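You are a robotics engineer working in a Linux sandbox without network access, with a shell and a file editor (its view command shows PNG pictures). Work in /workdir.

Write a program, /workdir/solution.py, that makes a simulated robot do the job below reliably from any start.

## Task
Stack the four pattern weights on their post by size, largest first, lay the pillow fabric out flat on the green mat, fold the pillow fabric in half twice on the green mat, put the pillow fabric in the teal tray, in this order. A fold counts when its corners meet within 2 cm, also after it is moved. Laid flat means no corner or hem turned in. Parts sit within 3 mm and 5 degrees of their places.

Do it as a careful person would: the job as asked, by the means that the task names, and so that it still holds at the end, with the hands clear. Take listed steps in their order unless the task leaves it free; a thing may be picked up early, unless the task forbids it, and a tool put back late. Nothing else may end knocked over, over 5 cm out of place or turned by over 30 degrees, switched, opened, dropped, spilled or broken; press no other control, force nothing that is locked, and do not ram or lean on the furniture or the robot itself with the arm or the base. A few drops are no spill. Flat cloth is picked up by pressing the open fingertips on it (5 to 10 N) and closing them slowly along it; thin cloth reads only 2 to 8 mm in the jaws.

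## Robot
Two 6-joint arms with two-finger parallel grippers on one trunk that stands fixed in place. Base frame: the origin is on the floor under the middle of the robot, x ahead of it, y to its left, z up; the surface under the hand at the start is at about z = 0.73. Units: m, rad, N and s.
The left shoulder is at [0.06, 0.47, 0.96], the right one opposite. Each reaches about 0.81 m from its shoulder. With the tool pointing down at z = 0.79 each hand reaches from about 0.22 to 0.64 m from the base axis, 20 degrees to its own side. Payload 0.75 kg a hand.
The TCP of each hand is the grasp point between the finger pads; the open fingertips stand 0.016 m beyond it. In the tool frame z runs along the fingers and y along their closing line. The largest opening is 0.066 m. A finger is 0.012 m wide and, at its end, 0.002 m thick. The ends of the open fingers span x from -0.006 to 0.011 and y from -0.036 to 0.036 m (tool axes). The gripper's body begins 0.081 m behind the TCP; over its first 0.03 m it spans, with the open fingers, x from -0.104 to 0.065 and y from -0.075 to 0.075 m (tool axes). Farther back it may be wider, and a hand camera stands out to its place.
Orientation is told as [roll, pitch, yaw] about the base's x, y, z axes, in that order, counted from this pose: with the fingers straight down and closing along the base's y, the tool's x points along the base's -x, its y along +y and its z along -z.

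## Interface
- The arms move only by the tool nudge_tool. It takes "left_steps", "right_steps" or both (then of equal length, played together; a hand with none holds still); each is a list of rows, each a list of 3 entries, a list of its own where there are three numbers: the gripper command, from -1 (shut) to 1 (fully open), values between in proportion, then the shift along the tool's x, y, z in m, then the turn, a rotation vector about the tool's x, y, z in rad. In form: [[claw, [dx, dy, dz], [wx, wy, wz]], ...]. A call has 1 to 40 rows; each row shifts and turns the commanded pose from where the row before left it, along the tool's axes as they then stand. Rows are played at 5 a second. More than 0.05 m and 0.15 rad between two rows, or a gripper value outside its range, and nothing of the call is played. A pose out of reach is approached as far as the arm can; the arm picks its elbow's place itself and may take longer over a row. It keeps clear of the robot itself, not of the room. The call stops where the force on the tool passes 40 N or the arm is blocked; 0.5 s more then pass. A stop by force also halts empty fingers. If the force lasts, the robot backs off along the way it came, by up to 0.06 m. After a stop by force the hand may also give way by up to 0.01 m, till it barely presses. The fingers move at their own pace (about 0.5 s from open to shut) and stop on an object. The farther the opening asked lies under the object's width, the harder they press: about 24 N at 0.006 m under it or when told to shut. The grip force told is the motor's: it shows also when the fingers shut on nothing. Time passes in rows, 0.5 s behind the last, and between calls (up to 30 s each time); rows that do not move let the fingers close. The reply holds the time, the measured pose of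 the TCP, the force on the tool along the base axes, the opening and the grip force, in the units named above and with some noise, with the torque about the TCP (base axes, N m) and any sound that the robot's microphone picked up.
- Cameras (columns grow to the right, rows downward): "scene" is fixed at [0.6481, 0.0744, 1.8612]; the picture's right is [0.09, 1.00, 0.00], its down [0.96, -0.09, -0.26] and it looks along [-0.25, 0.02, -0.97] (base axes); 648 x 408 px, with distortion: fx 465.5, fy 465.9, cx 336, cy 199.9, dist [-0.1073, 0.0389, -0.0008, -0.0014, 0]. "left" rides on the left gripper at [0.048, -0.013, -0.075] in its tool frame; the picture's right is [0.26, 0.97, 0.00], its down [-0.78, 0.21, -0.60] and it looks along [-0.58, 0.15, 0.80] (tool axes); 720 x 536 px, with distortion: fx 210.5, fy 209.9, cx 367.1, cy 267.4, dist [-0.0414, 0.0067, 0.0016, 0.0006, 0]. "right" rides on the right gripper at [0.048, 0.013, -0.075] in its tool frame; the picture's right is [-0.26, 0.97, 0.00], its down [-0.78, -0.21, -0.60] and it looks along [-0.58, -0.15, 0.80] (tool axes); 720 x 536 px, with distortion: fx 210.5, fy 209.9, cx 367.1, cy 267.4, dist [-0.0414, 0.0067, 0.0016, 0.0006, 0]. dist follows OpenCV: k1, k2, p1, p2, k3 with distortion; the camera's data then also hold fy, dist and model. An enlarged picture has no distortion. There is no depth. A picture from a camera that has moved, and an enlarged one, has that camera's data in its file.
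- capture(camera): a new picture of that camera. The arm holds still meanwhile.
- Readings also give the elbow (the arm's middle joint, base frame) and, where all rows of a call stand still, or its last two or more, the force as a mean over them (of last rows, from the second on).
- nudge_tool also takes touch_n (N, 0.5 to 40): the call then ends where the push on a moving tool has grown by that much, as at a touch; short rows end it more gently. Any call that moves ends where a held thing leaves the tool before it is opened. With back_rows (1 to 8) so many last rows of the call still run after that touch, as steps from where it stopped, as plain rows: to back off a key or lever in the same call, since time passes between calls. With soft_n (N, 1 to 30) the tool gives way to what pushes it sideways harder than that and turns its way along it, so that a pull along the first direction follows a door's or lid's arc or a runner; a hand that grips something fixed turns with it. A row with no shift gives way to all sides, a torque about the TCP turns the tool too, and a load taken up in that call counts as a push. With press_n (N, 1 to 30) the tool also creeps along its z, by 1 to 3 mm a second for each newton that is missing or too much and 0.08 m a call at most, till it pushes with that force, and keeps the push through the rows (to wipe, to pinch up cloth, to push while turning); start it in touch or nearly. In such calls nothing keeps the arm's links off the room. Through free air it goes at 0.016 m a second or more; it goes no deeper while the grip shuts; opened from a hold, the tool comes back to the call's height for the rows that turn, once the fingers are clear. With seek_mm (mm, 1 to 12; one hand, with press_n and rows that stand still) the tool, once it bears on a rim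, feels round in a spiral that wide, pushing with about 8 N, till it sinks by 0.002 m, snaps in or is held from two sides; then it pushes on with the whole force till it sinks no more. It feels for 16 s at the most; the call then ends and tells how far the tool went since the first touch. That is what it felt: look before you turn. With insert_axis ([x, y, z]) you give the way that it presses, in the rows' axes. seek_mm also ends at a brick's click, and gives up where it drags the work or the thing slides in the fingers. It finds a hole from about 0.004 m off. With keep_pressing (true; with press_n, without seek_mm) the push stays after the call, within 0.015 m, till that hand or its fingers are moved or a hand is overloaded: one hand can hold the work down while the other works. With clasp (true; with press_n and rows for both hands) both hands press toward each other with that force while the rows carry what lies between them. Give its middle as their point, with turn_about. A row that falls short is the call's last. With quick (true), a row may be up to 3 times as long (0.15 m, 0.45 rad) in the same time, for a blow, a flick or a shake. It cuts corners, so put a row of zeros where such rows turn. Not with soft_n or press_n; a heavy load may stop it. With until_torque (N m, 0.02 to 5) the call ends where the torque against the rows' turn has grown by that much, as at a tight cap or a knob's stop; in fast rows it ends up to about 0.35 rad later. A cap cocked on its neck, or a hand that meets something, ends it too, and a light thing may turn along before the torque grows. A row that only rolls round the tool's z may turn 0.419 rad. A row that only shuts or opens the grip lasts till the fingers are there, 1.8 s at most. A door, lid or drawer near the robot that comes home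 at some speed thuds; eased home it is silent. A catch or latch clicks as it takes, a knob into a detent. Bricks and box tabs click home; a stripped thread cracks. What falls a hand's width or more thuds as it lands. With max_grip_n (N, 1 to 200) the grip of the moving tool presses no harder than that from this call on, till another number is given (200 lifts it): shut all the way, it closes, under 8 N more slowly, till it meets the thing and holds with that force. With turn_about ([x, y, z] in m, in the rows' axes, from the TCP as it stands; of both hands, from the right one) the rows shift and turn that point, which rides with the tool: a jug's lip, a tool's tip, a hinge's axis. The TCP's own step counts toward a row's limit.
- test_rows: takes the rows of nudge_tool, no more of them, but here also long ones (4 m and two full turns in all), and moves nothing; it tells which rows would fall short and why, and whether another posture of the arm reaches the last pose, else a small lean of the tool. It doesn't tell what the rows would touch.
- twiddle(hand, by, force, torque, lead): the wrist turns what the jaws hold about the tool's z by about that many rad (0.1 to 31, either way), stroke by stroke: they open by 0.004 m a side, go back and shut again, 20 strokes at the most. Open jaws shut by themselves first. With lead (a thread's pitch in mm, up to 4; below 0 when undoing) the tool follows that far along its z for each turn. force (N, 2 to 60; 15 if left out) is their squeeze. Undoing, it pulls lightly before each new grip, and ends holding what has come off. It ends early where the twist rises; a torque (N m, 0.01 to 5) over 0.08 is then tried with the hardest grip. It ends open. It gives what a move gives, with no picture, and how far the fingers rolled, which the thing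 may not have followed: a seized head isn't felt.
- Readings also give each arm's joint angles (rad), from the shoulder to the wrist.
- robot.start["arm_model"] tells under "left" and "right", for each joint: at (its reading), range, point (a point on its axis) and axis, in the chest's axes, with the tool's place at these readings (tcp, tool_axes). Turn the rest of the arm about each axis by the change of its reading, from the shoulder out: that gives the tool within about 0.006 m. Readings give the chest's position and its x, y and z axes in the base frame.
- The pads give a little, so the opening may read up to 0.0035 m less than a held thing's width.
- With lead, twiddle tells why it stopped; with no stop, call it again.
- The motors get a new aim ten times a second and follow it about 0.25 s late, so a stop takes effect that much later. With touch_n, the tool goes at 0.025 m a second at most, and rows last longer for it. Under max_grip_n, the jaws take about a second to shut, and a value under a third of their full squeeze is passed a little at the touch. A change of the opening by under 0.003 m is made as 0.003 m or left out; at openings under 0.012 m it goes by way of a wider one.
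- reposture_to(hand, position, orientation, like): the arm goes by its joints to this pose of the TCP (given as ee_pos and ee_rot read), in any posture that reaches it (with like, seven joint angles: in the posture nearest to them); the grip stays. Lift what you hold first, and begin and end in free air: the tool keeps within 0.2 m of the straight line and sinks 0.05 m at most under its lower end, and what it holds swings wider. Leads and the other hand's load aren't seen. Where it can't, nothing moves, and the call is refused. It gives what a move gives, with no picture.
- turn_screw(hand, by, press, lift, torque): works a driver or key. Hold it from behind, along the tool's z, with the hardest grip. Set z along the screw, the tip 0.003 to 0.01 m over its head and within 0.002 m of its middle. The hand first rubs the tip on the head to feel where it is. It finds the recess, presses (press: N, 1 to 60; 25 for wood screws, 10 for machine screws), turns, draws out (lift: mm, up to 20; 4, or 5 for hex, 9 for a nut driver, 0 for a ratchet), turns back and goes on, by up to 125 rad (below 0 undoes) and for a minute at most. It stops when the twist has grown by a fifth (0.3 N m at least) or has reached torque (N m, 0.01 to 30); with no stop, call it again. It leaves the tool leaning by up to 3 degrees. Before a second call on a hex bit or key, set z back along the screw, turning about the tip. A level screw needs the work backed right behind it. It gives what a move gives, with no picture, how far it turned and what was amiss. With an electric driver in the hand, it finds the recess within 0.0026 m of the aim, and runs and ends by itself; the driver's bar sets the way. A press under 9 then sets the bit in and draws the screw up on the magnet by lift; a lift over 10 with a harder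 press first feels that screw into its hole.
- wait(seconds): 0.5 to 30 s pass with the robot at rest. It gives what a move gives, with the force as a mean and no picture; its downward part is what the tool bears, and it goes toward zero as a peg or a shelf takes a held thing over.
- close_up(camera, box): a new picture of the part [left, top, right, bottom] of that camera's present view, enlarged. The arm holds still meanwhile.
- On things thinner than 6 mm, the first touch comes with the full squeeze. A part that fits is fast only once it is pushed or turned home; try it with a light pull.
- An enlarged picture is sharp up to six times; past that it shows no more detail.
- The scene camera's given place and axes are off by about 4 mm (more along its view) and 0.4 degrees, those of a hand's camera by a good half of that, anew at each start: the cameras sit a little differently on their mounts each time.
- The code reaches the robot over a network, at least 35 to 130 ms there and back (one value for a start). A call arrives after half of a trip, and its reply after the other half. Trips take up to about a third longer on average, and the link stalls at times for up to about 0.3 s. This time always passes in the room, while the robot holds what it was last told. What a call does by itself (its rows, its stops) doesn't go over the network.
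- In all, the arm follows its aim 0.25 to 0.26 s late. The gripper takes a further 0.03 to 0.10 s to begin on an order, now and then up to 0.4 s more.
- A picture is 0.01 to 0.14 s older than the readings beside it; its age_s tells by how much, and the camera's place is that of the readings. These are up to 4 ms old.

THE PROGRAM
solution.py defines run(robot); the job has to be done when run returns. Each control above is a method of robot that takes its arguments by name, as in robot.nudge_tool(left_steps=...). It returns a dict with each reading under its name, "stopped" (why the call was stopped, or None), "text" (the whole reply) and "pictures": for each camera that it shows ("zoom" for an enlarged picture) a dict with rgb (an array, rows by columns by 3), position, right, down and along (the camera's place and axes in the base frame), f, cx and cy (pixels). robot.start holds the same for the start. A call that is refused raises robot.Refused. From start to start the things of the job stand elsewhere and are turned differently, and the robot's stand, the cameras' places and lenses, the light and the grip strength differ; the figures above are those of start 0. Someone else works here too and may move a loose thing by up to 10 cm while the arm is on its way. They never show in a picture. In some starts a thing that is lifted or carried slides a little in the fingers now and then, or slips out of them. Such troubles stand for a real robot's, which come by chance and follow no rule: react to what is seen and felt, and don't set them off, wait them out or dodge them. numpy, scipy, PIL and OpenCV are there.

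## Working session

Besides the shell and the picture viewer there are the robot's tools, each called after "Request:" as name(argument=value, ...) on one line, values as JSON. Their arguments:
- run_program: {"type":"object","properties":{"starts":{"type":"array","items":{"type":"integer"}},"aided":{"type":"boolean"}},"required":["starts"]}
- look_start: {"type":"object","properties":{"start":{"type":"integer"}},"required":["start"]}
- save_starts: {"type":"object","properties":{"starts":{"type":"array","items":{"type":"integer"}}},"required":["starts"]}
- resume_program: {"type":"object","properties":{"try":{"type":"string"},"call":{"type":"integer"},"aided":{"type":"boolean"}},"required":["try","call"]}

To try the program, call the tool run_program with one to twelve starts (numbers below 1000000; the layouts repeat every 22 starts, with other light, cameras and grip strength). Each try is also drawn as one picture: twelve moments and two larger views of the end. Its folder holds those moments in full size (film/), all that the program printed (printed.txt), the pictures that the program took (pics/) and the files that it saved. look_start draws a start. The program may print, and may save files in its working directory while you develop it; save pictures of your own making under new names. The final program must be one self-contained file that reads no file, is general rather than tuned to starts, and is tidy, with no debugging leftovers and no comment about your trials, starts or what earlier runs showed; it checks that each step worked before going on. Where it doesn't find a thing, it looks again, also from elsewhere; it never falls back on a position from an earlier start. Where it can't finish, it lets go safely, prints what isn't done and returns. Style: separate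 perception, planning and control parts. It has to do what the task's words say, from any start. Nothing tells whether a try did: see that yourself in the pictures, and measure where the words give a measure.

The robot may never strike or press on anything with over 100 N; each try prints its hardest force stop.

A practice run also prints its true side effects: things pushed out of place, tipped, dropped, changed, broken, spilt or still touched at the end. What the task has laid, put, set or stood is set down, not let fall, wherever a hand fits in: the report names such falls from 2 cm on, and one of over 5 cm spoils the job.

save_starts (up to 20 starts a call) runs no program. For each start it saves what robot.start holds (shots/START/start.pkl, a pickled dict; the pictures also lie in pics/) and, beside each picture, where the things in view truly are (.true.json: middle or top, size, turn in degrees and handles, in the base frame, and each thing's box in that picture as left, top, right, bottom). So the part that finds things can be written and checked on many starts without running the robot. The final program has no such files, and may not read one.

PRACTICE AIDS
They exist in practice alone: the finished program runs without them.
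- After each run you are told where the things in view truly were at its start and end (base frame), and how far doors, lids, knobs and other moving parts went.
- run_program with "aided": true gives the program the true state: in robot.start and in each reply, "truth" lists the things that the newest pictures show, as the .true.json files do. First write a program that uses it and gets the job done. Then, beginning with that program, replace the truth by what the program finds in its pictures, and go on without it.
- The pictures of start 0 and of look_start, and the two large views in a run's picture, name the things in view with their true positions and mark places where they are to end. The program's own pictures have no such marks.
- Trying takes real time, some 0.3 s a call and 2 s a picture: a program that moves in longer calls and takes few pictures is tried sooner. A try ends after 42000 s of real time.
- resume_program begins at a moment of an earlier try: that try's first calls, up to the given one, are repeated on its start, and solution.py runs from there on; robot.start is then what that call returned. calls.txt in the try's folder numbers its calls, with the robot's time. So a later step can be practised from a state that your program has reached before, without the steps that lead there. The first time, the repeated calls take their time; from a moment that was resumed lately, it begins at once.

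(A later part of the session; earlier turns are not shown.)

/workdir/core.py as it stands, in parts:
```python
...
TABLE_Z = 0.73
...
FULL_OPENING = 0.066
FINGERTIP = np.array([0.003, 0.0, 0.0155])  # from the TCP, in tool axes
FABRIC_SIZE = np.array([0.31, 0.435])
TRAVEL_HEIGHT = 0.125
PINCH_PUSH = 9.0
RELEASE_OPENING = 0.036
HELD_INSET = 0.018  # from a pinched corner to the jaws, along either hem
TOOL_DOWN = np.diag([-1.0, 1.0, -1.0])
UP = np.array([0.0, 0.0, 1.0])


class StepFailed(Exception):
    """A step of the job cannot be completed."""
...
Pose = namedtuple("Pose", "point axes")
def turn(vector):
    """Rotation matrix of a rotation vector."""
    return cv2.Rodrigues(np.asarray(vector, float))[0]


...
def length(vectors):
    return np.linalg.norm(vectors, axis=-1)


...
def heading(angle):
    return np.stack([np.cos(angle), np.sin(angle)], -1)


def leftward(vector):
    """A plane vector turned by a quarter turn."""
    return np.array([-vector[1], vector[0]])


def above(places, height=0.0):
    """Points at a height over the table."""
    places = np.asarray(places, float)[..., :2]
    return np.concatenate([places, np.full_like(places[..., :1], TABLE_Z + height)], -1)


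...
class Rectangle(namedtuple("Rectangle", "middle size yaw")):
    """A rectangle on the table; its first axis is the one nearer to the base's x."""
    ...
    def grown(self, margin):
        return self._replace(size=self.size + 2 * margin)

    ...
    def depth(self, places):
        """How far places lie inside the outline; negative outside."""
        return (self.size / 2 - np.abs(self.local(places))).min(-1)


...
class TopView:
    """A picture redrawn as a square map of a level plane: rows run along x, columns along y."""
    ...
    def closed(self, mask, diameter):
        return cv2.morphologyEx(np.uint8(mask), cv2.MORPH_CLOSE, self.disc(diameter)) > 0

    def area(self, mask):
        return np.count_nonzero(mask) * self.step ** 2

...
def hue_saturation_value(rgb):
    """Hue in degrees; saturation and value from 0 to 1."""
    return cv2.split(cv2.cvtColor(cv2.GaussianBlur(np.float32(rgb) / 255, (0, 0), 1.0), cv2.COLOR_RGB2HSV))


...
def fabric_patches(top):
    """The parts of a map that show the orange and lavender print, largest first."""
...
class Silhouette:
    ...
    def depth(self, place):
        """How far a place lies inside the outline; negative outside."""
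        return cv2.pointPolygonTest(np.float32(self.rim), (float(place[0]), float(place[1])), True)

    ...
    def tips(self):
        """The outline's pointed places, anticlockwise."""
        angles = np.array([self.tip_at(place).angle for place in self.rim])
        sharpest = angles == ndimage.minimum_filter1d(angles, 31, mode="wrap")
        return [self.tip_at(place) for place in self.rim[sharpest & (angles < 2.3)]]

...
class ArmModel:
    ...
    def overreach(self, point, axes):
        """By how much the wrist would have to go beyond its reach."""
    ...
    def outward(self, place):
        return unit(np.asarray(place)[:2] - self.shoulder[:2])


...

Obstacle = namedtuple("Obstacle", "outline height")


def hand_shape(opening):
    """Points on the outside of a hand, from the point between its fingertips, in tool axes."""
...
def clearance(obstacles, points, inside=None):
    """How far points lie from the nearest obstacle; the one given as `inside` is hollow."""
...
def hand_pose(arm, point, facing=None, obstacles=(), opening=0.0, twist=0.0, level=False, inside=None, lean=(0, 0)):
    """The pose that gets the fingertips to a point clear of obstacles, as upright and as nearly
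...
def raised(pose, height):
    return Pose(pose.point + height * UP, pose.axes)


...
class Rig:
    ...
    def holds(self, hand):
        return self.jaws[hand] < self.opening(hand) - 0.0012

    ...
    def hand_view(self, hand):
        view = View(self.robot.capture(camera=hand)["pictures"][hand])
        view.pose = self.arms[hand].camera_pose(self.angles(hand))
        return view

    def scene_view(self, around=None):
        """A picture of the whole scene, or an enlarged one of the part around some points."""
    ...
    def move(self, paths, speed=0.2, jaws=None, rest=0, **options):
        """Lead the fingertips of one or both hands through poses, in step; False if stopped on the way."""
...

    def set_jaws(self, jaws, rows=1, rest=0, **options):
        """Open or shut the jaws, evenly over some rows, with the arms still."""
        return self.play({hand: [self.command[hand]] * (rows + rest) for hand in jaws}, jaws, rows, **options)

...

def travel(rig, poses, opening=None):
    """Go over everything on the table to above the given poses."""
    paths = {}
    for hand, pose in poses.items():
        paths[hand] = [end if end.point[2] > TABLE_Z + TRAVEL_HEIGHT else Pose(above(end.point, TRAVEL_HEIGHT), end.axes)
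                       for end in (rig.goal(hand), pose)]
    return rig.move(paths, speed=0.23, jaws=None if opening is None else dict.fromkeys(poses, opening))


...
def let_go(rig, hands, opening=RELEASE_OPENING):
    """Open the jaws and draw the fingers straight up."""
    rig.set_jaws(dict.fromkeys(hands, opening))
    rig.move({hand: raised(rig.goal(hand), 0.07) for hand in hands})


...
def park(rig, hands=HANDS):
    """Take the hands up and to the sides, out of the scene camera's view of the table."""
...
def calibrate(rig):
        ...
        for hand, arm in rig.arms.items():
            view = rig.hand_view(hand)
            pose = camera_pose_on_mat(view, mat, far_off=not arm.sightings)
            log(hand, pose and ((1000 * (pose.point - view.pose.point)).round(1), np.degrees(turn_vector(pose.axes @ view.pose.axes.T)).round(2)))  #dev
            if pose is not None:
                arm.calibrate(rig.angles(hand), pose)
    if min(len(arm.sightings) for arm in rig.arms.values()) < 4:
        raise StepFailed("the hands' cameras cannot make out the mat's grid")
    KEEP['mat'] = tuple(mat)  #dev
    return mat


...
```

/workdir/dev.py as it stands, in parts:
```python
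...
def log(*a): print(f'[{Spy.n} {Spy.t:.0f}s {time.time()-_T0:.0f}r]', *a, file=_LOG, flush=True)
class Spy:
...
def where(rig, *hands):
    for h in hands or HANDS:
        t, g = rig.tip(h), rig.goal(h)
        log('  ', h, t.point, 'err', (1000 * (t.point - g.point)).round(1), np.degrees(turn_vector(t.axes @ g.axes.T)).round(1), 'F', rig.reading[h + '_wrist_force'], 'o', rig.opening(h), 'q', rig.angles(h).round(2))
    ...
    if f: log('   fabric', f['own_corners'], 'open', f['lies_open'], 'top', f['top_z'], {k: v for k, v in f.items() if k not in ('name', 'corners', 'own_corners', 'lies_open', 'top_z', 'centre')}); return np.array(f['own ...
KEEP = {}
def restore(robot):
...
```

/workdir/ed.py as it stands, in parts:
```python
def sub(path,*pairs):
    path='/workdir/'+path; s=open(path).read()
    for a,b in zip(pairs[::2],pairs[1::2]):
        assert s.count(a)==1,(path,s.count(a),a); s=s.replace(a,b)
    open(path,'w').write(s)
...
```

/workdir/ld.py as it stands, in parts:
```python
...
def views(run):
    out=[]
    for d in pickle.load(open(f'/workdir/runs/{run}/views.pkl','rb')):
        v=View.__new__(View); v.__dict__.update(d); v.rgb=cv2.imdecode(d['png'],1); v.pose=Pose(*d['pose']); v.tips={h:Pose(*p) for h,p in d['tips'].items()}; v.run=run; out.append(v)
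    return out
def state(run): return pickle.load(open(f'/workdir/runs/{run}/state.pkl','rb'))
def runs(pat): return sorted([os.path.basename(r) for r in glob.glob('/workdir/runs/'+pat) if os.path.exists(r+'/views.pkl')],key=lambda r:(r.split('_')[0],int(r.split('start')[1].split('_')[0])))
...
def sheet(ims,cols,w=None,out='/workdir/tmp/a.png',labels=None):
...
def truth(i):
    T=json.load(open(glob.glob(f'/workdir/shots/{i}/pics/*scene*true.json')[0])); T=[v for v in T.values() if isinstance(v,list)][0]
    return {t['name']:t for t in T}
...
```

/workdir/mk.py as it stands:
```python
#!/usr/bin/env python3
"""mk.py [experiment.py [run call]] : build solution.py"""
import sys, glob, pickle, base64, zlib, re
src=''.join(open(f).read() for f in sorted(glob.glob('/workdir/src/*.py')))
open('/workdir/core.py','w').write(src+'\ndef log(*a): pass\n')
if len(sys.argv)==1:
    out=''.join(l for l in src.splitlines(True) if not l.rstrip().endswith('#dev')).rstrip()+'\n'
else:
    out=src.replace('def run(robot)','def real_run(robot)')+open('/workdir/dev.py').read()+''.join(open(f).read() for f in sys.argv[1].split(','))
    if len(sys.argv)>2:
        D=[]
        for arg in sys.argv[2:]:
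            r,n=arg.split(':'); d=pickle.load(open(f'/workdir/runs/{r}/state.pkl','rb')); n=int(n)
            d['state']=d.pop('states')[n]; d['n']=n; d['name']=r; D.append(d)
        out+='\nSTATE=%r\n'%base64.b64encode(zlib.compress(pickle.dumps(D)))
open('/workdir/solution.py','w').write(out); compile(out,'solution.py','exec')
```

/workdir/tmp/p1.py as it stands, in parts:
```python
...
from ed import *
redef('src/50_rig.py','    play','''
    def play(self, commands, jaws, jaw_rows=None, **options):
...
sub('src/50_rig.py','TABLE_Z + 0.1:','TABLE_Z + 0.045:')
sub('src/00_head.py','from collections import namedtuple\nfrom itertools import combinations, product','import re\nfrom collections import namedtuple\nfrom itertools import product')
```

View /workdir/tmp/a.png

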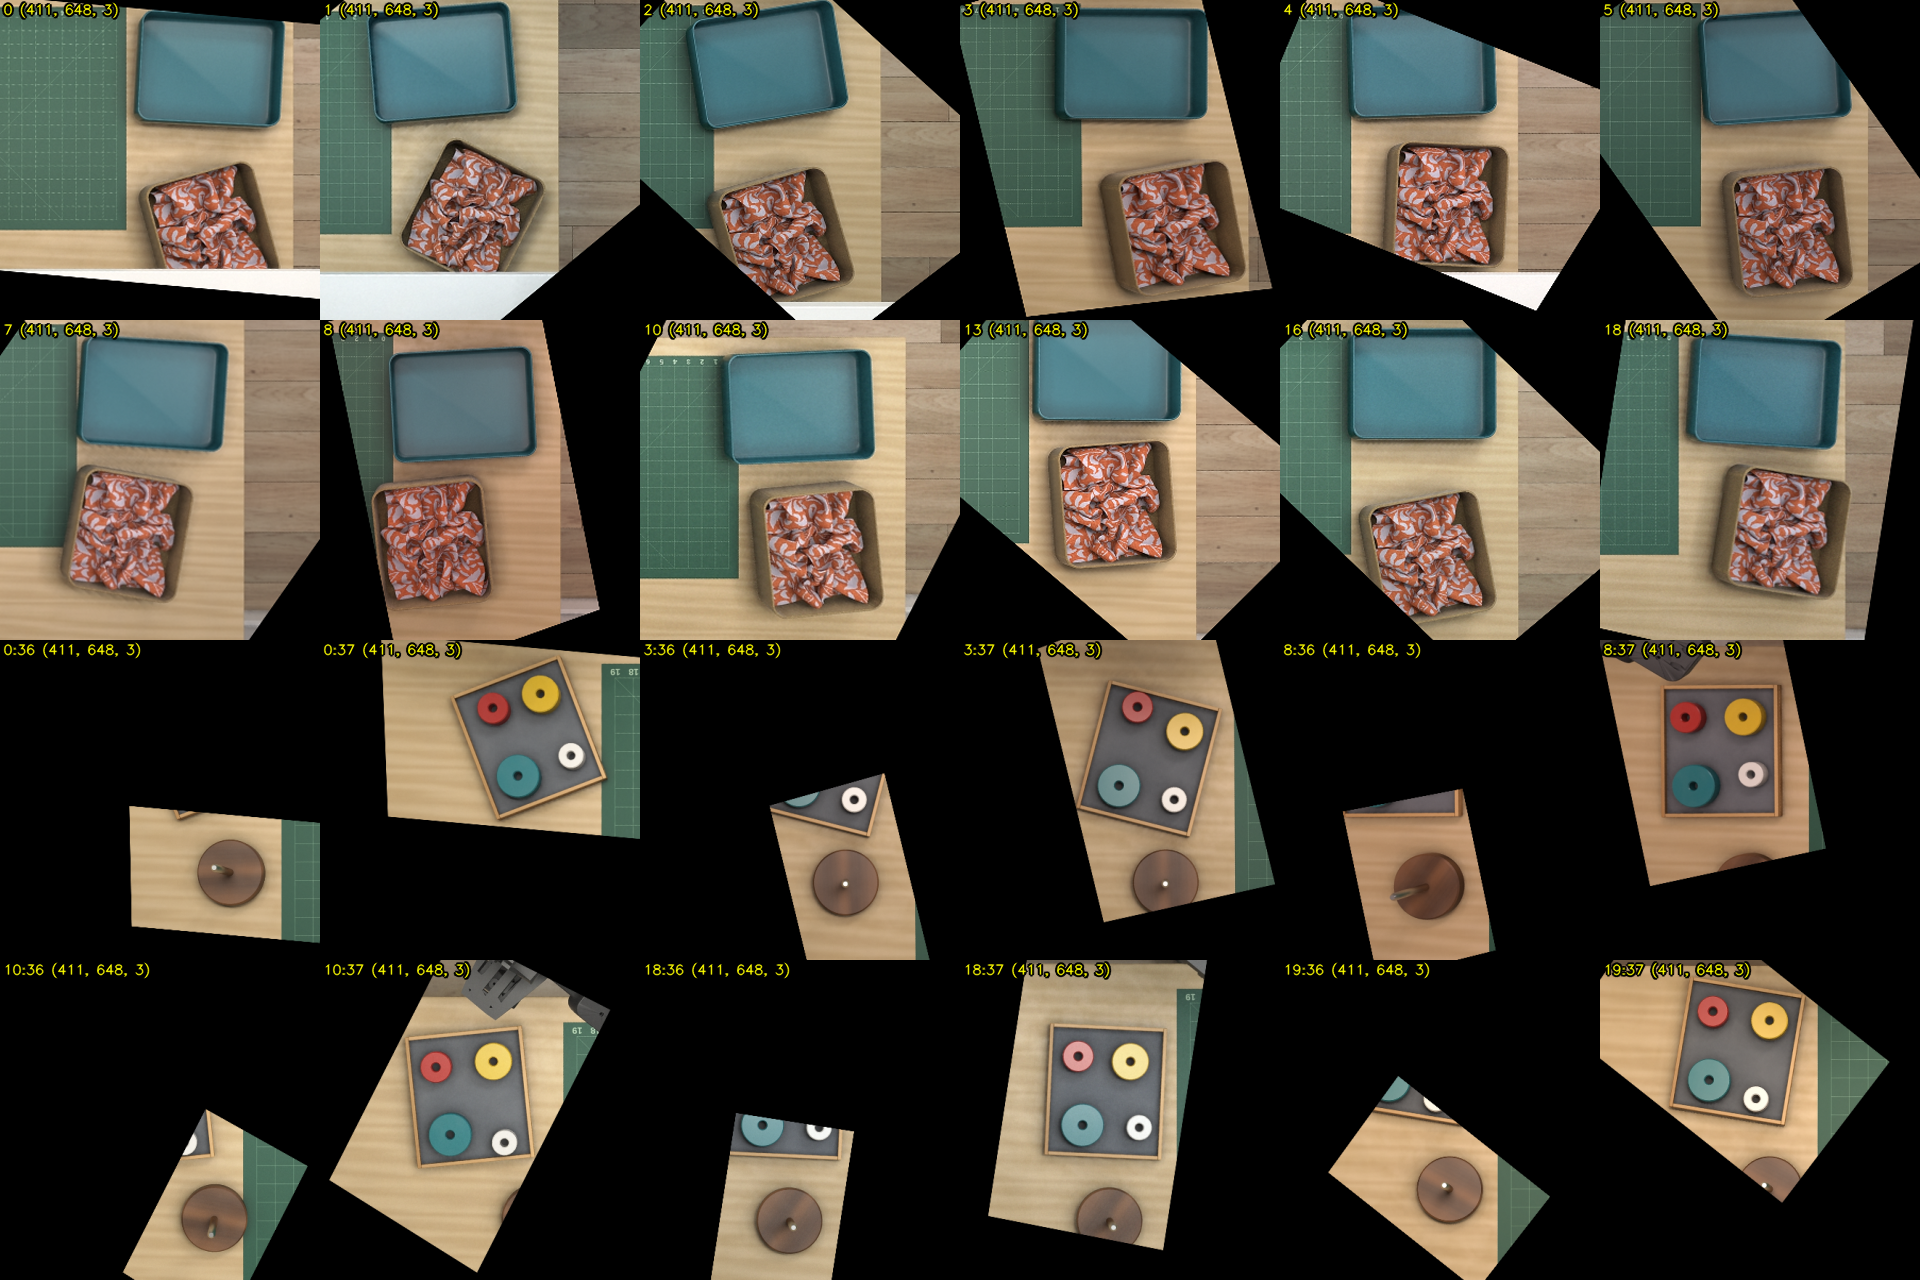

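```bash
cd /workdir; cat > src/15_things.py <<'E'
class EdgeMap(TopView):
    """A map in which outlines are sought: each place tells how clearly, and which way, an edge runs there."""

    def __init__(self, view, middle, spread, size, step, height):
        super().__init__(view, middle, spread + size / 2 + 4 * step, step, height)
        light = np.log(cv2.GaussianBlur(np.float32(self.rgb), (0, 0), 1.2) + 25)
        along_x, along_y = np.gradient(light, axis=(0, 1))
        doubled = ((along_x + 1j * along_y) ** 2).sum(-1)
        self.edges = doubled / (np.abs(doubled) + 0.04 * np.sqrt(np.abs(doubled)) + 1e-4)
        self.edges[ndimage.binary_dilation(self.rgb.max(-1) == 0, iterations=4)] = 0
        self.sought = length(self.places - np.asarray(middle)[:2]) <= spread

    def match(self, outline, normals):
        """The place about which an outline fits best, and how well, from 0 to 1."""
        cells = np.round(outline / self.step).astype(int)
        half = np.abs(cells).max()
        stencil = np.zeros((2 * half + 1, 2 * half + 1), complex)
        np.add.at(stencil, tuple((cells + half).T), np.exp(2j * normals) / len(normals))
        scores = sum(cv2.filter2D(np.float32(part(self.edges)), -1, np.float32(part(stencil)))
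                     for part in (np.real, np.imag))
        best = np.unravel_index(np.argmax(scores * self.sought), scores.shape)
        around = tuple(slice(max(index - 2, 0), index + 3) for index in best)
        weights = np.maximum(scores[around] - 0.9 * scores[best], 1e-9)
        return np.average(self.places[around].reshape(-1, 2), axis=0, weights=weights.ravel()), float(scores[best])


def find_disc(view, near, spread, diameters, height, step=0.001):
    """The middle of level, concentric circles near a place, and how well they show."""
    angles = np.tile(np.linspace(0, 2 * np.pi, 720, endpoint=False), len(diameters))
    outline = heading(angles) * np.repeat(diameters, 720)[:, None] / 2
    return EdgeMap(view, near, spread, max(diameters), step, height).match(outline, angles)


def find_rim(view, near, spread, size, height):
    """The rim of a tray or basket near a place, and how well it shows."""
    edges = EdgeMap(view, near, spread, length(size), 0.002, height)
    run = np.linspace(-0.43, 0.43, 100)
    sides = np.concatenate([np.c_[np.full_like(run, side), run] for side in (-0.5, 0.5)])
    outline, normals = np.r_[sides, sides[:, ::-1]] * size, np.repeat([0, np.pi / 2], len(sides))

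    def best_of(yaws):
        return max((edges.match(outline @ turn(yaw * UP)[:2, :2].T, normals + yaw) + (yaw,) for yaw in yaws),
                   key=lambda fit: fit[1])

    middle, score, yaw = best_of(best_of(np.arange(-0.78, 0.78, 0.03))[2] + np.arange(-0.02, 0.021, 0.01))
    return Rectangle(middle, np.array(size), yaw), score


def teal_patch(view):
    """The middle of the largest teal thing on the table."""
    top = TopView(view, (0.5, 0.0), 0.75, 0.003, 0.02)
    hue, saturation, value = hue_saturation_value(top.rgb)
    patches = top.patches(top.closed((hue > 176) & (hue < 215) & (saturation > 0.22) & (value > 0.15), 0.01), 0.004)
    return Rectangle.around(top.outline(max(patches, key=np.sum))).middle if patches else None


E
./mk.py; cat > tmp/t3.py <<'E'
import sys; sys.path.insert(0,'/workdir')
from ld import *
rng=np.random.default_rng(0)
W=dict(zip('large medium small tiny'.split(),(0.058,0.05,0.042,0.034)))
def rims(v,T,off):
    out=[]
    for n,size,h in (('teal tray',(0.197,0.257),0.04),('remnant basket',(0.215,0.195),0.06),('pattern weight tray',(0.17,0.15),0.012)):
        if n not in T: continue
        c=np.array(T[n]['centre'][:2])+off; near=c+rng.uniform(-0.06,0.06,2)
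        R,s=find_rim(v,near,0.11,size,h); out.append(f"{n[:4]} {(1000*(R.middle-c)).round()} {np.degrees(R.yaw)-(T[n]['yaw']+90):.0f} {s:.2f}")
    return out
for r in runs('018*')+runs('017_start6')+runs('015_start11'):
    S=state(r); off=S['keep']['off'][:2]; V={v.n:v for v in views(r)}
    if 38 not in V: continue
    v=V[37]; T=V[38].truth; t=time.time(); out=rims(v,T,off)
    out.append(str((1000*(teal_patch(v)-T['teal tray']['centre'][:2])).round()))
    p,s=find_disc(v,(0.5,-0.2),0.42,[0.09],0.012,0.002); out.append(f"post {(1000*(p-off-T['weight post']['centre'][:2])).round()} {s:.2f}")
    for n,d in W.items():
        p,s=find_disc(v,(0.5,-0.2),0.42,[d,d,0.012],0.021,0.0015); out.append(f"{1000*length(p-off-T[n+' pattern weight']['centre'][:2]):.0f}/{s:.2f}")
    print(r[9:],*out,f'{time.time()-t:.1f}s')
E
python3 tmp/t3.py
```

```text
0 teal [ 1. -2.] 0 0.83 remn [-0. -4.] 1 0.51 patt [-1. -1.] -0 0.80 [-7.  5.] post [0. 1.] 0.80 116/0.78 1/0.85 1/0.78 0/0.87 1.8s
1 teal [ 2. -1.] -0 0.83 remn [-1. -2.] 0 0.66 patt [-2. -3.] -0 0.75 [ 2. -4.] post [1. 1.] 0.79 115/0.74 1/0.84 118/0.75 2/0.85 1.7s
2 teal [ 1. -2.] 1 0.84 remn [-2. -3.] 1 0.71 patt [-2. -0.] -0 0.79 [-10.   5.] post [-1.  1.] 0.79 1/0.76 1/0.87 2/0.75 2/0.88 1.7s
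3 teal [-2. -4.] 1 0.82 remn [-3. -2.] 1 0.75 patt [1. 0.] 0 0.82 [-13.  -7.] post [1. 1.] 0.75 2/0.83 1/0.87 136/0.76 1/0.89 1.7s
4 teal [ 1. -2.] 0 0.84 remn [ 0. -4.] 2 0.75 patt [-2. -2.] -0 0.79 [-1. -1.] post [-1.  1.] 0.79 115/0.76 2/0.85 2/0.76 1/0.87 1.7s
5 teal [-0. -1.] 0 0.85 remn [-1. -4.] 1 0.71 patt [-2.  0.] 0 0.76 [-11.   6.] post [-2. -0.] 0.74 98/0.75 2/0.84 2/0.72 2/0.86 1.7s
7 teal [-0. -0.] -0 0.85 remn [-2. -2.] 1 0.68 patt [1. 1.] 1 0.79 [-8. 12.] post [-1.  2.] 0.80 111/0.74 1/0.84 112/0.78 2/0.85 1.7s
8 teal [ 2. -1.] -0 0.78 remn [ 1. -3.] 2 0.67 patt [ 2. -3.] 1 0.71 [11. -1.] post [0. 4.] 0.80 113/0.73 1/0.78 118/0.76 1/0.79 1.7s
10 teal [-1. -1.] 0 0.87 remn [-0. -2.] -0 0.68 patt [1. 2.] -0 0.78 [3. 3.] post [-2.  1.] 0.75 116/0.75 1/0.85 1/0.74 1/0.86 1.7s
13 teal [ 1. -2.] 0 0.83 remn [-1. -3.] 1 0.70 patt [-2. -1.] 0 0.81 [-20.  -2.] post [-1.  2.] 0.81 116/0.76 1/0.87 2/0.77 1/0.88 1.7s
16 teal [ 1. -2.] 1 0.83 remn [-2. -3.] 0 0.72 patt [-2.  0.] -1 0.79 [2. 1.] post [-0. -2.] 0.71 116/0.76 1/0.86 2/0.77 2/0.86 1.7s
18 teal [-0. -2.] 1 0.83 remn [-3. -3.] -1 0.70 patt [-2.  2.] 1 0.81 [ 4. 18.] post [-1. -0.] 0.77 1/0.81 1/0.86 1/0.83 1/0.85 1.6s
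6 teal [ 0. -2.] 1 0.83 remn [ 1. -2.] -2 0.74 patt [-3. -1.] -0 0.78 [-2.  4.] post [-2.  1.] 0.70 116/0.76 2/0.86 130/0.76 1/0.87 1.7s
```

```bash
cd /workdir; cat > tmp/t4.py <<'E'
import sys; sys.path.insert(0,'/workdir')
from ld import *
W=dict(zip('large medium small tiny'.split(),(0.058,0.05,0.042,0.034)))
ims=[];lab=[]
for r in runs('006*'):
    V={v.n:v for v in views(r)}; T=truth(int(r[9:])); mat=Rectangle(*state(r)['keep']['mat']); off=mat.middle-T['green mat']['top'][:2]
    C={n:np.array(T[n+' pattern weight']['centre'][:2])+off for n in W}; P=np.array(T['weight post']['centre'][:2])+off
    v=V[37]; print(r,[[round(find_disc(v,C[m],0.01,[d,d,0.012],0.021,0.0007)[1],2) for m in W] for n,d in W.items()])
    o=[]
    for k in (41,43,45,47):
        v=V[k]; n=min(W,key=lambda n:length(C[n]-v.tips['right'].point[:2])); d=W[n]
        p,s=find_disc(v,C[n],0.11,[d,d,0.012],0.021,0.0005); o.append(f'{n[0]}{(1000*(p-C[n])).round(1)}{s:.2f}')
    for k in (50,52,54):
        p,s=find_disc(V[k],P,0.11,[0.09],0.012,0.0005); o.append(f'P{(1000*(p-P)).round(1)}{s:.2f}')
    print('   ',*o)
    if r.endswith('start0'):
        print([(d,round(find_disc(V[41],C['large'],0.01,[d],0.021,0.00025)[1],2)) for d in (0.010,0.011,0.0115,0.012,0.0125,0.013,0.014)])
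        for k in (50,52,54): print([(h,round(find_disc(V[k],P,0.01,[0.09],h,0.0005)[1],2)) for h in (0.006,0.008,0.01,0.012,0.014,0.016)])
    if r[9:] in ('0','18'):
        for k in (41,50,52,54): ims.append(V[k].rgb); lab.append(f"{k} {V[k].tips['right'].point.round(3)}")
sheet(ims,4,400,labels=lab)
E
python3 tmp/t4.py
```

```text
006_start0 [[0.81, 0.62, 0.52, 0.4], [0.39, 0.87, 0.62, 0.48], [0.29, 0.36, 0.82, 0.58], [0.3, 0.3, 0.37, 0.9]]
    l[-0.8  0.1]0.73 m[-1.1 -0.9]0.83 s[-1.3 -0.3]0.77 t[-0.5  0.4]0.86 P[ 0.3 -0.4]0.75 P[ 0.5 -0.1]0.79 P[ 0.1 -0.5]0.77
[(0.01, 0.79), (0.011, 0.79), (0.0115, 0.78), (0.012, 0.75), (0.0125, 0.71), (0.013, 0.65), (0.014, 0.51)]
[(0.006, 0.63), (0.008, 0.69), (0.01, 0.74), (0.012, 0.75), (0.014, 0.74), (0.016, 0.69)]
[(0.006, 0.63), (0.008, 0.67), (0.01, 0.75), (0.012, 0.79), (0.014, 0.76), (0.016, 0.67)]
[(0.006, 0.61), (0.008, 0.65), (0.01, 0.75), (0.012, 0.77), (0.014, 0.74), (0.016, 0.67)]
006_start3 [[0.85, 0.58, 0.44, 0.42], [0.42, 0.9, 0.58, 0.43], [0.3, 0.42, 0.85, 0.59], [0.31, 0.31, 0.42, 0.91]]
    l[ 2.1 -0.6]0.75 m[ 0.8 -0.7]0.85 s[ 1.6 -0.5]0.79 t[1.4 0.1]0.87 P[ 2.3 -0. ]0.79 P[2.5 0.2]0.81 P[2.5 0.5]0.80
006_start8 [[0.79, 0.57, 0.54, 0.35], [0.35, 0.86, 0.51, 0.45], [0.28, 0.36, 0.82, 0.55], [0.28, 0.29, 0.36, 0.88]]
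    l[-1.6  0.4]0.76 m[-1.9  0.4]0.84 s[-1.3  0.7]0.78 t[-1.7  0. ]0.87 P[-0.4 -0.1]0.80 P[-0.3  0.2]0.81 P[-0.3  0.1]0.80
006_start10 [[0.81, 0.6, 0.39, 0.37], [0.37, 0.88, 0.59, 0.41], [0.29, 0.42, 0.82, 0.57], [0.3, 0.31, 0.42, 0.9]]
    l[-0.7  0.4]0.75 m[-0.2 -0.3]0.84 s[-0.8  0.1]0.78 t[-0.5 -0.3]0.86 P[ 0.7 -0.2]0.73 P[-8.5 -3. ]0.70 P[ 0.4 -0. ]0.74
006_start18 [[0.85, 0.58, 0.43, 0.4], [0.41, 0.9, 0.6, 0.44], [0.3, 0.43, 0.87, 0.58], [0.31, 0.31, 0.44, 0.91]]
    l[-1.3  0.1]0.76 m[-1.1 -0.4]0.85 s[-1.8  0.2]0.79 t[-1.1 -0.3]0.88 P[-0.1 -0.2]0.82 P[ 0.1 -0.2]0.83 P[ 0.2 -0.1]0.82
006_start19 [[0.83, 0.58, 0.46, 0.39], [0.42, 0.9, 0.6, 0.43], [0.3, 0.42, 0.84, 0.6], [0.3, 0.31, 0.43, 0.91]]
    l[-1.6 -0.3]0.75 m[-1.3 -0.6]0.83 s[-2.3 -0.4]0.78 t[-1.6  0.2]0.88 P[-0.3 -0. ]0.82 P[-0.2  0.1]0.83 P[-0.5  0.5]0.82
```

View /workdir/tmp/a.png

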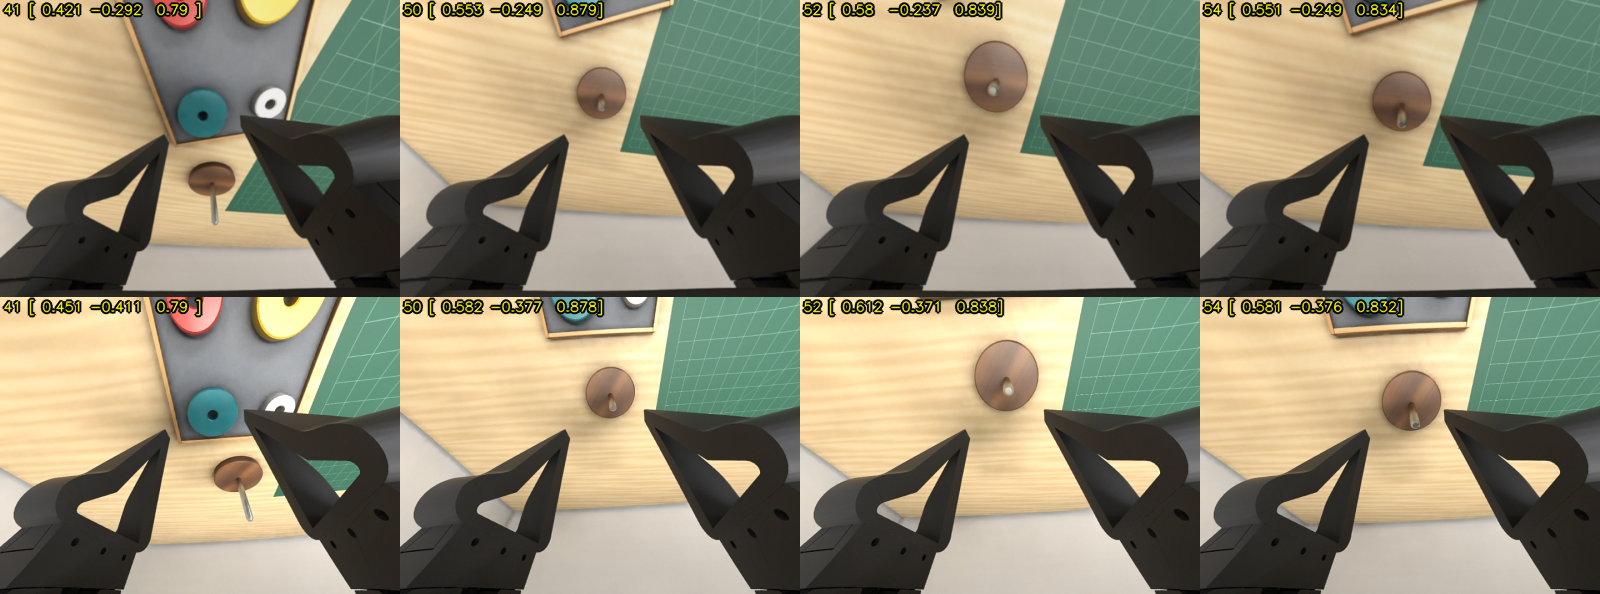

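```bash
cd /workdir; python3 - <<'E'
from ed import *
sub('src/00_head.py','''FABRIC_SIZE = np.array([0.31, 0.435])
''','''FABRIC_SIZE = np.array([0.31, 0.435])
WEIGHT_DIAMETERS = (0.058, 0.050, 0.042, 0.034)
WEIGHT_THICKNESS = 0.014
WEIGHT_HOLE = 0.011
WEIGHT_UNDER_TIPS = 0.004  # how far a held weight stands out below the fingertips
POST_BASE_DIAMETER = 0.09
POST_BASE_HEIGHT = 0.012
POST_HEIGHT = 0.084
''')
sub('src/35_reach.py','''Obstacle = namedtuple("Obstacle", "outline height")


''','')
sub('src/50_rig.py','''    def set_jaws(self''','''    def steer(self, hand, pose, speed=0.06):
        """Move to a pose, aiming past it by as much as the hand has missed its last goal."""
        goal, tip = self.goal(hand), self.tip(hand)
        miss = np.clip(goal.point - tip.point, -0.006, 0.006)
        return self.move({hand: Pose(pose.point + miss, pose.axes)}, speed)

    def set_jaws(self''')
E
cat >> src/15_things.py <<'E'
def find_weight(view, diameter, near, spread, foot, step=0.0007):
    """The middle of a weight that lies at a height over the table, and how well it shows."""
    return find_disc(view, near, spread, [diameter, diameter, WEIGHT_HOLE], foot + WEIGHT_THICKNESS, step)


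def find_post(view, near, spread, step=0.0005):
    middle, score = find_disc(view, near, spread, [POST_BASE_DIAMETER], POST_BASE_HEIGHT, step)
    log('post', middle, round(score, 2), off_truth('weight post', middle))  #dev
    return middle if score > 0.45 else None


Obstacle = namedtuple("Obstacle", "outline height")
Vessel = namedtuple("Vessel", "rim_size wall height floor")
VESSELS = {"teal tray": Vessel((0.197, 0.257), 0.003, 0.04, 0.004),
           "basket": Vessel((0.215, 0.195), 0.005, 0.06, 0.005),
           "weight tray": Vessel((0.17, 0.15), 0.01, 0.012, 0.007)}


class Table:
    """Where things were last seen."""

    def __init__(self, mat):
        self.mat = mat
        self.post = None
        self.weights = {}
        self.vessels = {}

    @property
    def obstacles(self):
        post = [Obstacle(Rectangle(self.post, np.full(2, width), 0.0), height)
                for width, height in ((0.95 * POST_BASE_DIAMETER, POST_BASE_HEIGHT), (0.05, POST_HEIGHT))]
        return list(self.vessels.values()) + post

    def vessel_at(self, place):
        return next((name for name, vessel in self.vessels.items() if vessel.outline.depth(place) > 0), None)

    def floor_at(self, place):
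        name = self.vessel_at(place)
        return VESSELS[name].floor if name else 0.0

    def see_post(self, view):
        near, spread = (self.mat.middle, 0.55) if self.post is None else (self.post, 0.2)
        seen = find_post(view, near, spread, 0.002)
        self.post = self.post if seen is None else seen

    def see_vessel(self, view, name, near, spread=0.12):
        kind = VESSELS[name]
        rim, score = find_rim(view, near, spread, kind.rim_size, kind.height)
        log(name, rim.middle, round(score, 2), off_truth(name, rim.middle))  #dev
        if score > 0.4:
            self.vessels[name] = Obstacle(rim.grown(kind.wall / 2), kind.height)
        return score > 0.4

    def see_weight(self, view, diameter, near, spread, step=0.0007):
        """Look for a loose weight, in its tray or on the table."""
        middle, score = find_weight(view, diameter, near, spread, self.floor_at(near), step)
        middle, score = find_weight(view, diameter, middle, 0.015, self.floor_at(middle), step)
        log('weight', diameter, middle, round(score, 2), off_truth(diameter, middle))  #dev
        if score > 0.66:
            self.weights[diameter] = middle
        return score > 0.66


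E
cat > src/38_weight_plan.py <<'E'
def plan_threading(arm, post):
    """The hand's axes for sliding a weight down the post."""
    pose, cost = hand_pose(arm, above(post + 0.015 * arm.outward(post), POST_BASE_HEIGHT), level=True)
    if cost > 10:
        raise StepFailed("the post is out of reach")
    return pose.axes


def plan_weight_grasp(arm, table, diameter, opening):
    """The pose that takes a weight, leaning as it will at the post, with the fingers clear of its neighbours."""
    place = table.weights[diameter]
    point = above(place, table.floor_at(place) + WEIGHT_UNDER_TIPS)
    at_post = plan_threading(arm, table.post)
    fingers = np.array([(x, side * (opening / 2 + 0.006), 0) for x in (-0.009, 0, 0.009) for side in (-1, 1)])
    inside = table.vessels.get(table.vessel_at(place))

    def cost(twist):
        axes = turn(twist * UP) @ at_post
        gaps = [length((point + fingers @ axes.T)[:, :2] - middle).min() - other / 2
                for other, middle in table.weights.items() if other < diameter]
        gaps.append(clearance(table.obstacles, point + hand_shape(opening) @ axes.T, inside).min())
        return 0.001 * abs(twist) - min(0.008, *gaps) + max(arm.overreach(point, axes), 0)

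    return Pose(point, turn(min(np.arange(-1.7, 1.7, 0.1), key=cost) * UP) @ at_post)


E
cat > src/65_weights.py <<'E'
def survey(rig, table):
    """Find the post, the trays and the basket, or see where they have got to."""
    for _ in range(3):
        view = rig.scene_view()
        table.see_post(view)
        guesses = {name: (vessel.outline.middle, 0.12) for name, vessel in table.vessels.items()}
        if len(guesses) < len(VESSELS):
            guesses = {"teal tray": (teal_patch(view), 0.08), "basket": (fabric_middle(view), 0.08),
                       "weight tray": (table.post, 0.35)}
        for name, (near, spread) in guesses.items():
            if near is not None:
                table.see_vessel(view, name, near, spread)
        if table.post is not None and len(table.vessels) == len(VESSELS):
            return
    raise StepFailed("the post, the trays and the basket are not all to be seen")


def seek_weight(rig, table, diameter):
    """Find a weight with the scene camera: first in its tray, then in ever wider rings around it."""
    park(rig, ["right"])
    survey(rig, table)
    tray = table.vessels["weight tray"].outline
    for near in [tray.middle] + [tray.middle + radius * heading(angle) for radius in (0.2, 0.4)
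                                 for angle in np.arange(-1.6, 1.7, 0.16 / radius)]:
        view = rig.scene_view(above(Rectangle(near, np.full(2, 0.3), 0.0).corners))
        if diameter in [size for size in WEIGHT_DIAMETERS if size <= diameter and table.see_weight(view, size, near, 0.14)]:
            return
    raise StepFailed("a pattern weight is not to be seen")


def take_weight(rig, table, diameter):
    """Grip a weight after a close look at it; tells the pose of the grip, or None if there was none."""
    arm, opening = rig.arms["right"], min(diameter + 0.014, FULL_OPENING)
    for _ in range(3):
        expected, pose = table.weights[diameter], plan_weight_grasp(arm, table, diameter, opening)
        travel(rig, {"right": pose}, opening)
        rig.move({"right": raised(pose, 0.075)}, rest=1)
        view = rig.hand_view("right")
        if not table.see_weight(view, diameter, expected, 0.12):
            return None
        if length(table.weights[diameter] - expected) < 0.012:
            break
    pose = plan_weight_grasp(arm, table, diameter, opening)
    rig.steer("right", raised(pose, 0.02), 0.15)
    where(rig, 'right')  #dev
    rig.steer("right", pose)
    where(rig, 'right'); log('grasp', pose.point)  #dev
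    rig.set_jaws({"right": 0.0})
    where(rig, 'right')  #dev
    if abs(rig.opening("right") - diameter + 0.001) > 0.004:
        let_go(rig, ["right"], opening)
        return None
    return pose


def sight_post(rig, table, diameter):
    """From beside the post, see where it stands and how the weight sits in the hand.

    Tells the way from the weight's hole to the fingertips; None if either is not to be seen."""
    arm = rig.arms["right"]
    for _ in range(3):
        aside = leftward(arm.outward(table.post))
        aside *= np.copysign(0.065, (rig.goal("right").point[:2] - table.post) @ aside)
        travel(rig, {"right": Pose(above(table.post + aside), plan_threading(arm, table.post))}, rest=1)
        view, tip = rig.hand_view("right"), rig.tip("right").point
        hole, score = max((find_weight(view, diameter, tip, 0.02, tip[2] - TABLE_Z - under, 0.0003)
                           for under in WEIGHT_UNDER_TIPS + np.arange(-0.003, 0.0061, 0.001)), key=lambda fit: fit[1])
        log('hole', hole - tip[:2], score, off_truth(diameter, hole), [round(find_weight(view, diameter, tip, 0.02, tip[2] - TABLE_Z - u, 0.0003)[1], 2) for u in np.arange(0.001, 0.009, 0.001)], tip[2])  #dev
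        if not rig.holds("right") or score < 0.4:
            return None
        expected, seen = table.post, find_post(view, table.post, 0.13)
        if seen is None:
            park(rig, ["right"])
            survey(rig, table)
            continue
        table.post = seen
        if length(seen - expected) < 0.012:
            return tip[:2] - hole
    return None


def thread_weight(rig, table, diameter, seat):
    """Slide the held weight down the post to its seat; False if it does not go on."""
    offset = sight_post(rig, table, diameter)
    if offset is None:
        return False
    pose = Pose(above(table.post + offset, WEIGHT_UNDER_TIPS), rig.goal("right").axes)

    def lower_to(height, speed=0.05):
        rig.steer("right", raised(pose, height), speed)
        log('lower', (1000 * (rig.tip('right').point - raised(pose, height).point)).round(1), rig.reading['right_wrist_force'])  #dev
        return rig.holds("right") and rig.tip("right").point[2] - raised(pose, height).point[2] < 0.0035

    lower_to(POST_HEIGHT + 0.022, 0.15)
    for gap in (0.013, 0.007, 0.003):
        lower_to(POST_HEIGHT + gap)
    if not all(lower_to(height) for height in np.linspace(POST_HEIGHT - 0.006, seat + 0.001, 4)):
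        return False
    seen = find_post(rig.hand_view("right"), table.post, 0.02)
    return seen is not None and length(seen - table.post) < 0.008


def is_stacked(rig, table, diameter, seat):
    """Look down on the post for a weight at its seat."""
    travel(rig, {"right": Pose(above(table.post), plan_threading(rig.arms["right"], table.post))}, FULL_OPENING, rest=1)
    view = rig.hand_view("right")
    post = find_post(view, table.post, 0.13)
    if post is None:
        return False
    table.post = post
    middle, score = find_disc(view, post, 0.01, [diameter], seat + WEIGHT_THICKNESS, 0.0005)
    log('NOTE', f'stack {1000 * length(middle - post):.1f} {score:.2f}')  #dev
    return score > 0.5 and length(middle - post) < 0.003


def stack_weight(rig, table, diameter, seat):
    opening = min(diameter + 0.012, FULL_OPENING)
    for attempt in range(6):
        if attempt or diameter not in table.weights:
            seek_weight(rig, table, diameter)
        grasp = take_weight(rig, table, diameter)
        if grasp is None:
            continue
        if not thread_weight(rig, table, diameter, seat) and rig.holds("right"):
            log('NOTE back')  #dev
            travel(rig, {"right": grasp})
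            rig.move({"right": raised(grasp, 0.002)}, speed=0.1)
        let_go(rig, ["right"], opening)
        if is_stacked(rig, table, diameter, seat):
            return
    raise StepFailed("a pattern weight does not go on the post")


def stack_weights(rig, table):
    for level, diameter in enumerate(WEIGHT_DIAMETERS):
        stack_weight(rig, table, diameter, POST_BASE_HEIGHT + level * WEIGHT_THICKNESS)


E
cat >> src/20_fabric_view.py <<'E'
def fabric_middle(view):
    """Roughly where the fabric lies, anywhere on the table."""
    top = TopView(view, (0.5, 0.0), 0.75, 0.002, 0.02)
    patches = [patch for patch in fabric_patches(top) if top.area(patch) > 0.004]
    return top.places[patches[0]].mean(0) if patches else None


E
python3 - <<'E'
from ed import *
sub('src/55_hands.py','def travel(rig, poses, opening=None):','def travel(rig, poses, opening=None, rest=0):','dict.fromkeys(poses, opening))','dict.fromkeys(poses, opening), rest=rest)')
sub('dev.py','KEEP = {}','''def off_truth(name, p):
    name = {0.058: 'large', 0.05: 'medium', 0.042: 'small', 0.034: 'tiny'}[name] + ' pattern weight' if not isinstance(name, str) else {'basket': 'remnant basket', 'weight tray': 'pattern weight tray'}.get(name, name)
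    if name in Spy.truth and 'off' in KEEP: return 'off', (1000 * (p - KEEP['off'][:2] - Spy.truth[name]['centre'][:2])).round(1).tolist(), Spy.truth[name]['centre'][2]
KEEP = {}''')
sub('src/60_calib.py',"    KEEP['mat'] = tuple(mat)  #dev","    KEEP['mat'] = tuple(mat); KEEP['off'] = np.r_[mat.middle - Spy.truth['green mat']['top'][:2], 0] if Spy.truth else np.zeros(3)  #dev")
sub('mk.py',"def log(*a): pass\\n","def log(*a): pass\\ndef off_truth(*a): pass\\n")
E
./mk.py; cat > tmp/t5.py <<'E'
import sys; sys.path.insert(0,'/workdir')
from ld import *
import core
class R: pass
for r in runs('018*')+runs('017*'):
    S=state(r); off=S['keep']['off'][:2]; V={v.n:v for v in views(r)}; T=V[38].truth
    rig=R(); rig.scene_view=lambda *a:V[37]; t=Table(Rectangle(*S['keep']['mat'])); t0=time.time()
    try: survey(rig,t)
    except StepFailed: print(r,'failed',fabric_middle(V[37]),t.vessels.keys()); continue
    print(r,[int(1000*length(t.vessels[a].outline.middle-off-T[b]['centre'][:2])) for a,b in (('teal tray',)*2,('basket','remnant basket'),('weight tray','pattern weight tray'))],(1000*(fabric_middle(V[37])-T['pillow fabric']['centre'][:2])).round(),round(time.time()-t0,1),end='; ')
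E
python3 tmp/t5.py
```

```text
018_start0 [3, 3, 1] [-14.   3.] 2.2; 018_start1 [1, 2, 3] [ 6. -4.] 2.2; 018_start2 [2, 3, 2] [-2.  8.] 2.2; 018_start3 [3, 3, 0] [-6.  3.] 2.2; 018_start4 [2, 4, 3] [ 4. -1.] 2.3; 018_start5 [1, 3, 2] [-5.  7.] 2.3; 018_start7 [0, 3, 1] [-3. 11.] 2.3; 018_start8 [1, 3, 3] [17.  1.] 2.3; 018_start10 [1, 1, 2] [11.  7.] 2.3; 018_start13 [1, 3, 2] [-14.  -4.] 2.4; 018_start16 [1, 3, 1] [ 9. -0.] 2.4; 018_start18 [2, 4, 2] [ 9. 20.] 2.3; 017_start0 [3, 3, 1] [-14.   3.] 2.3; 017_start1 [1, 2, 3] [ 6. -5.] 2.3; 017_start2 [2, 3, 2] [-2.  8.] 2.4; 017_start3 [3, 3, 0] [-7.  3.] 2.3; 017_start4 [2, 4, 2] [ 4. -1.] 2.3; 017_start5 [1, 3, 2] [-5.  7.] 2.3; 017_start6 [2, 2, 2] [1. 1.] 2.3; 017_start7 [0, 3, 1] [-3. 11.] 2.2; 017_start10 [1, 1, 2] [11.  7.] 2.3; 017_start13 [1, 3, 2] [-14.  -4.] 2.2; 017_start16 [2, 3, 1] [ 9. -0.] 2.3; 017_start18 [2, 4, 2] [ 9. 20.] 2.4; 
```

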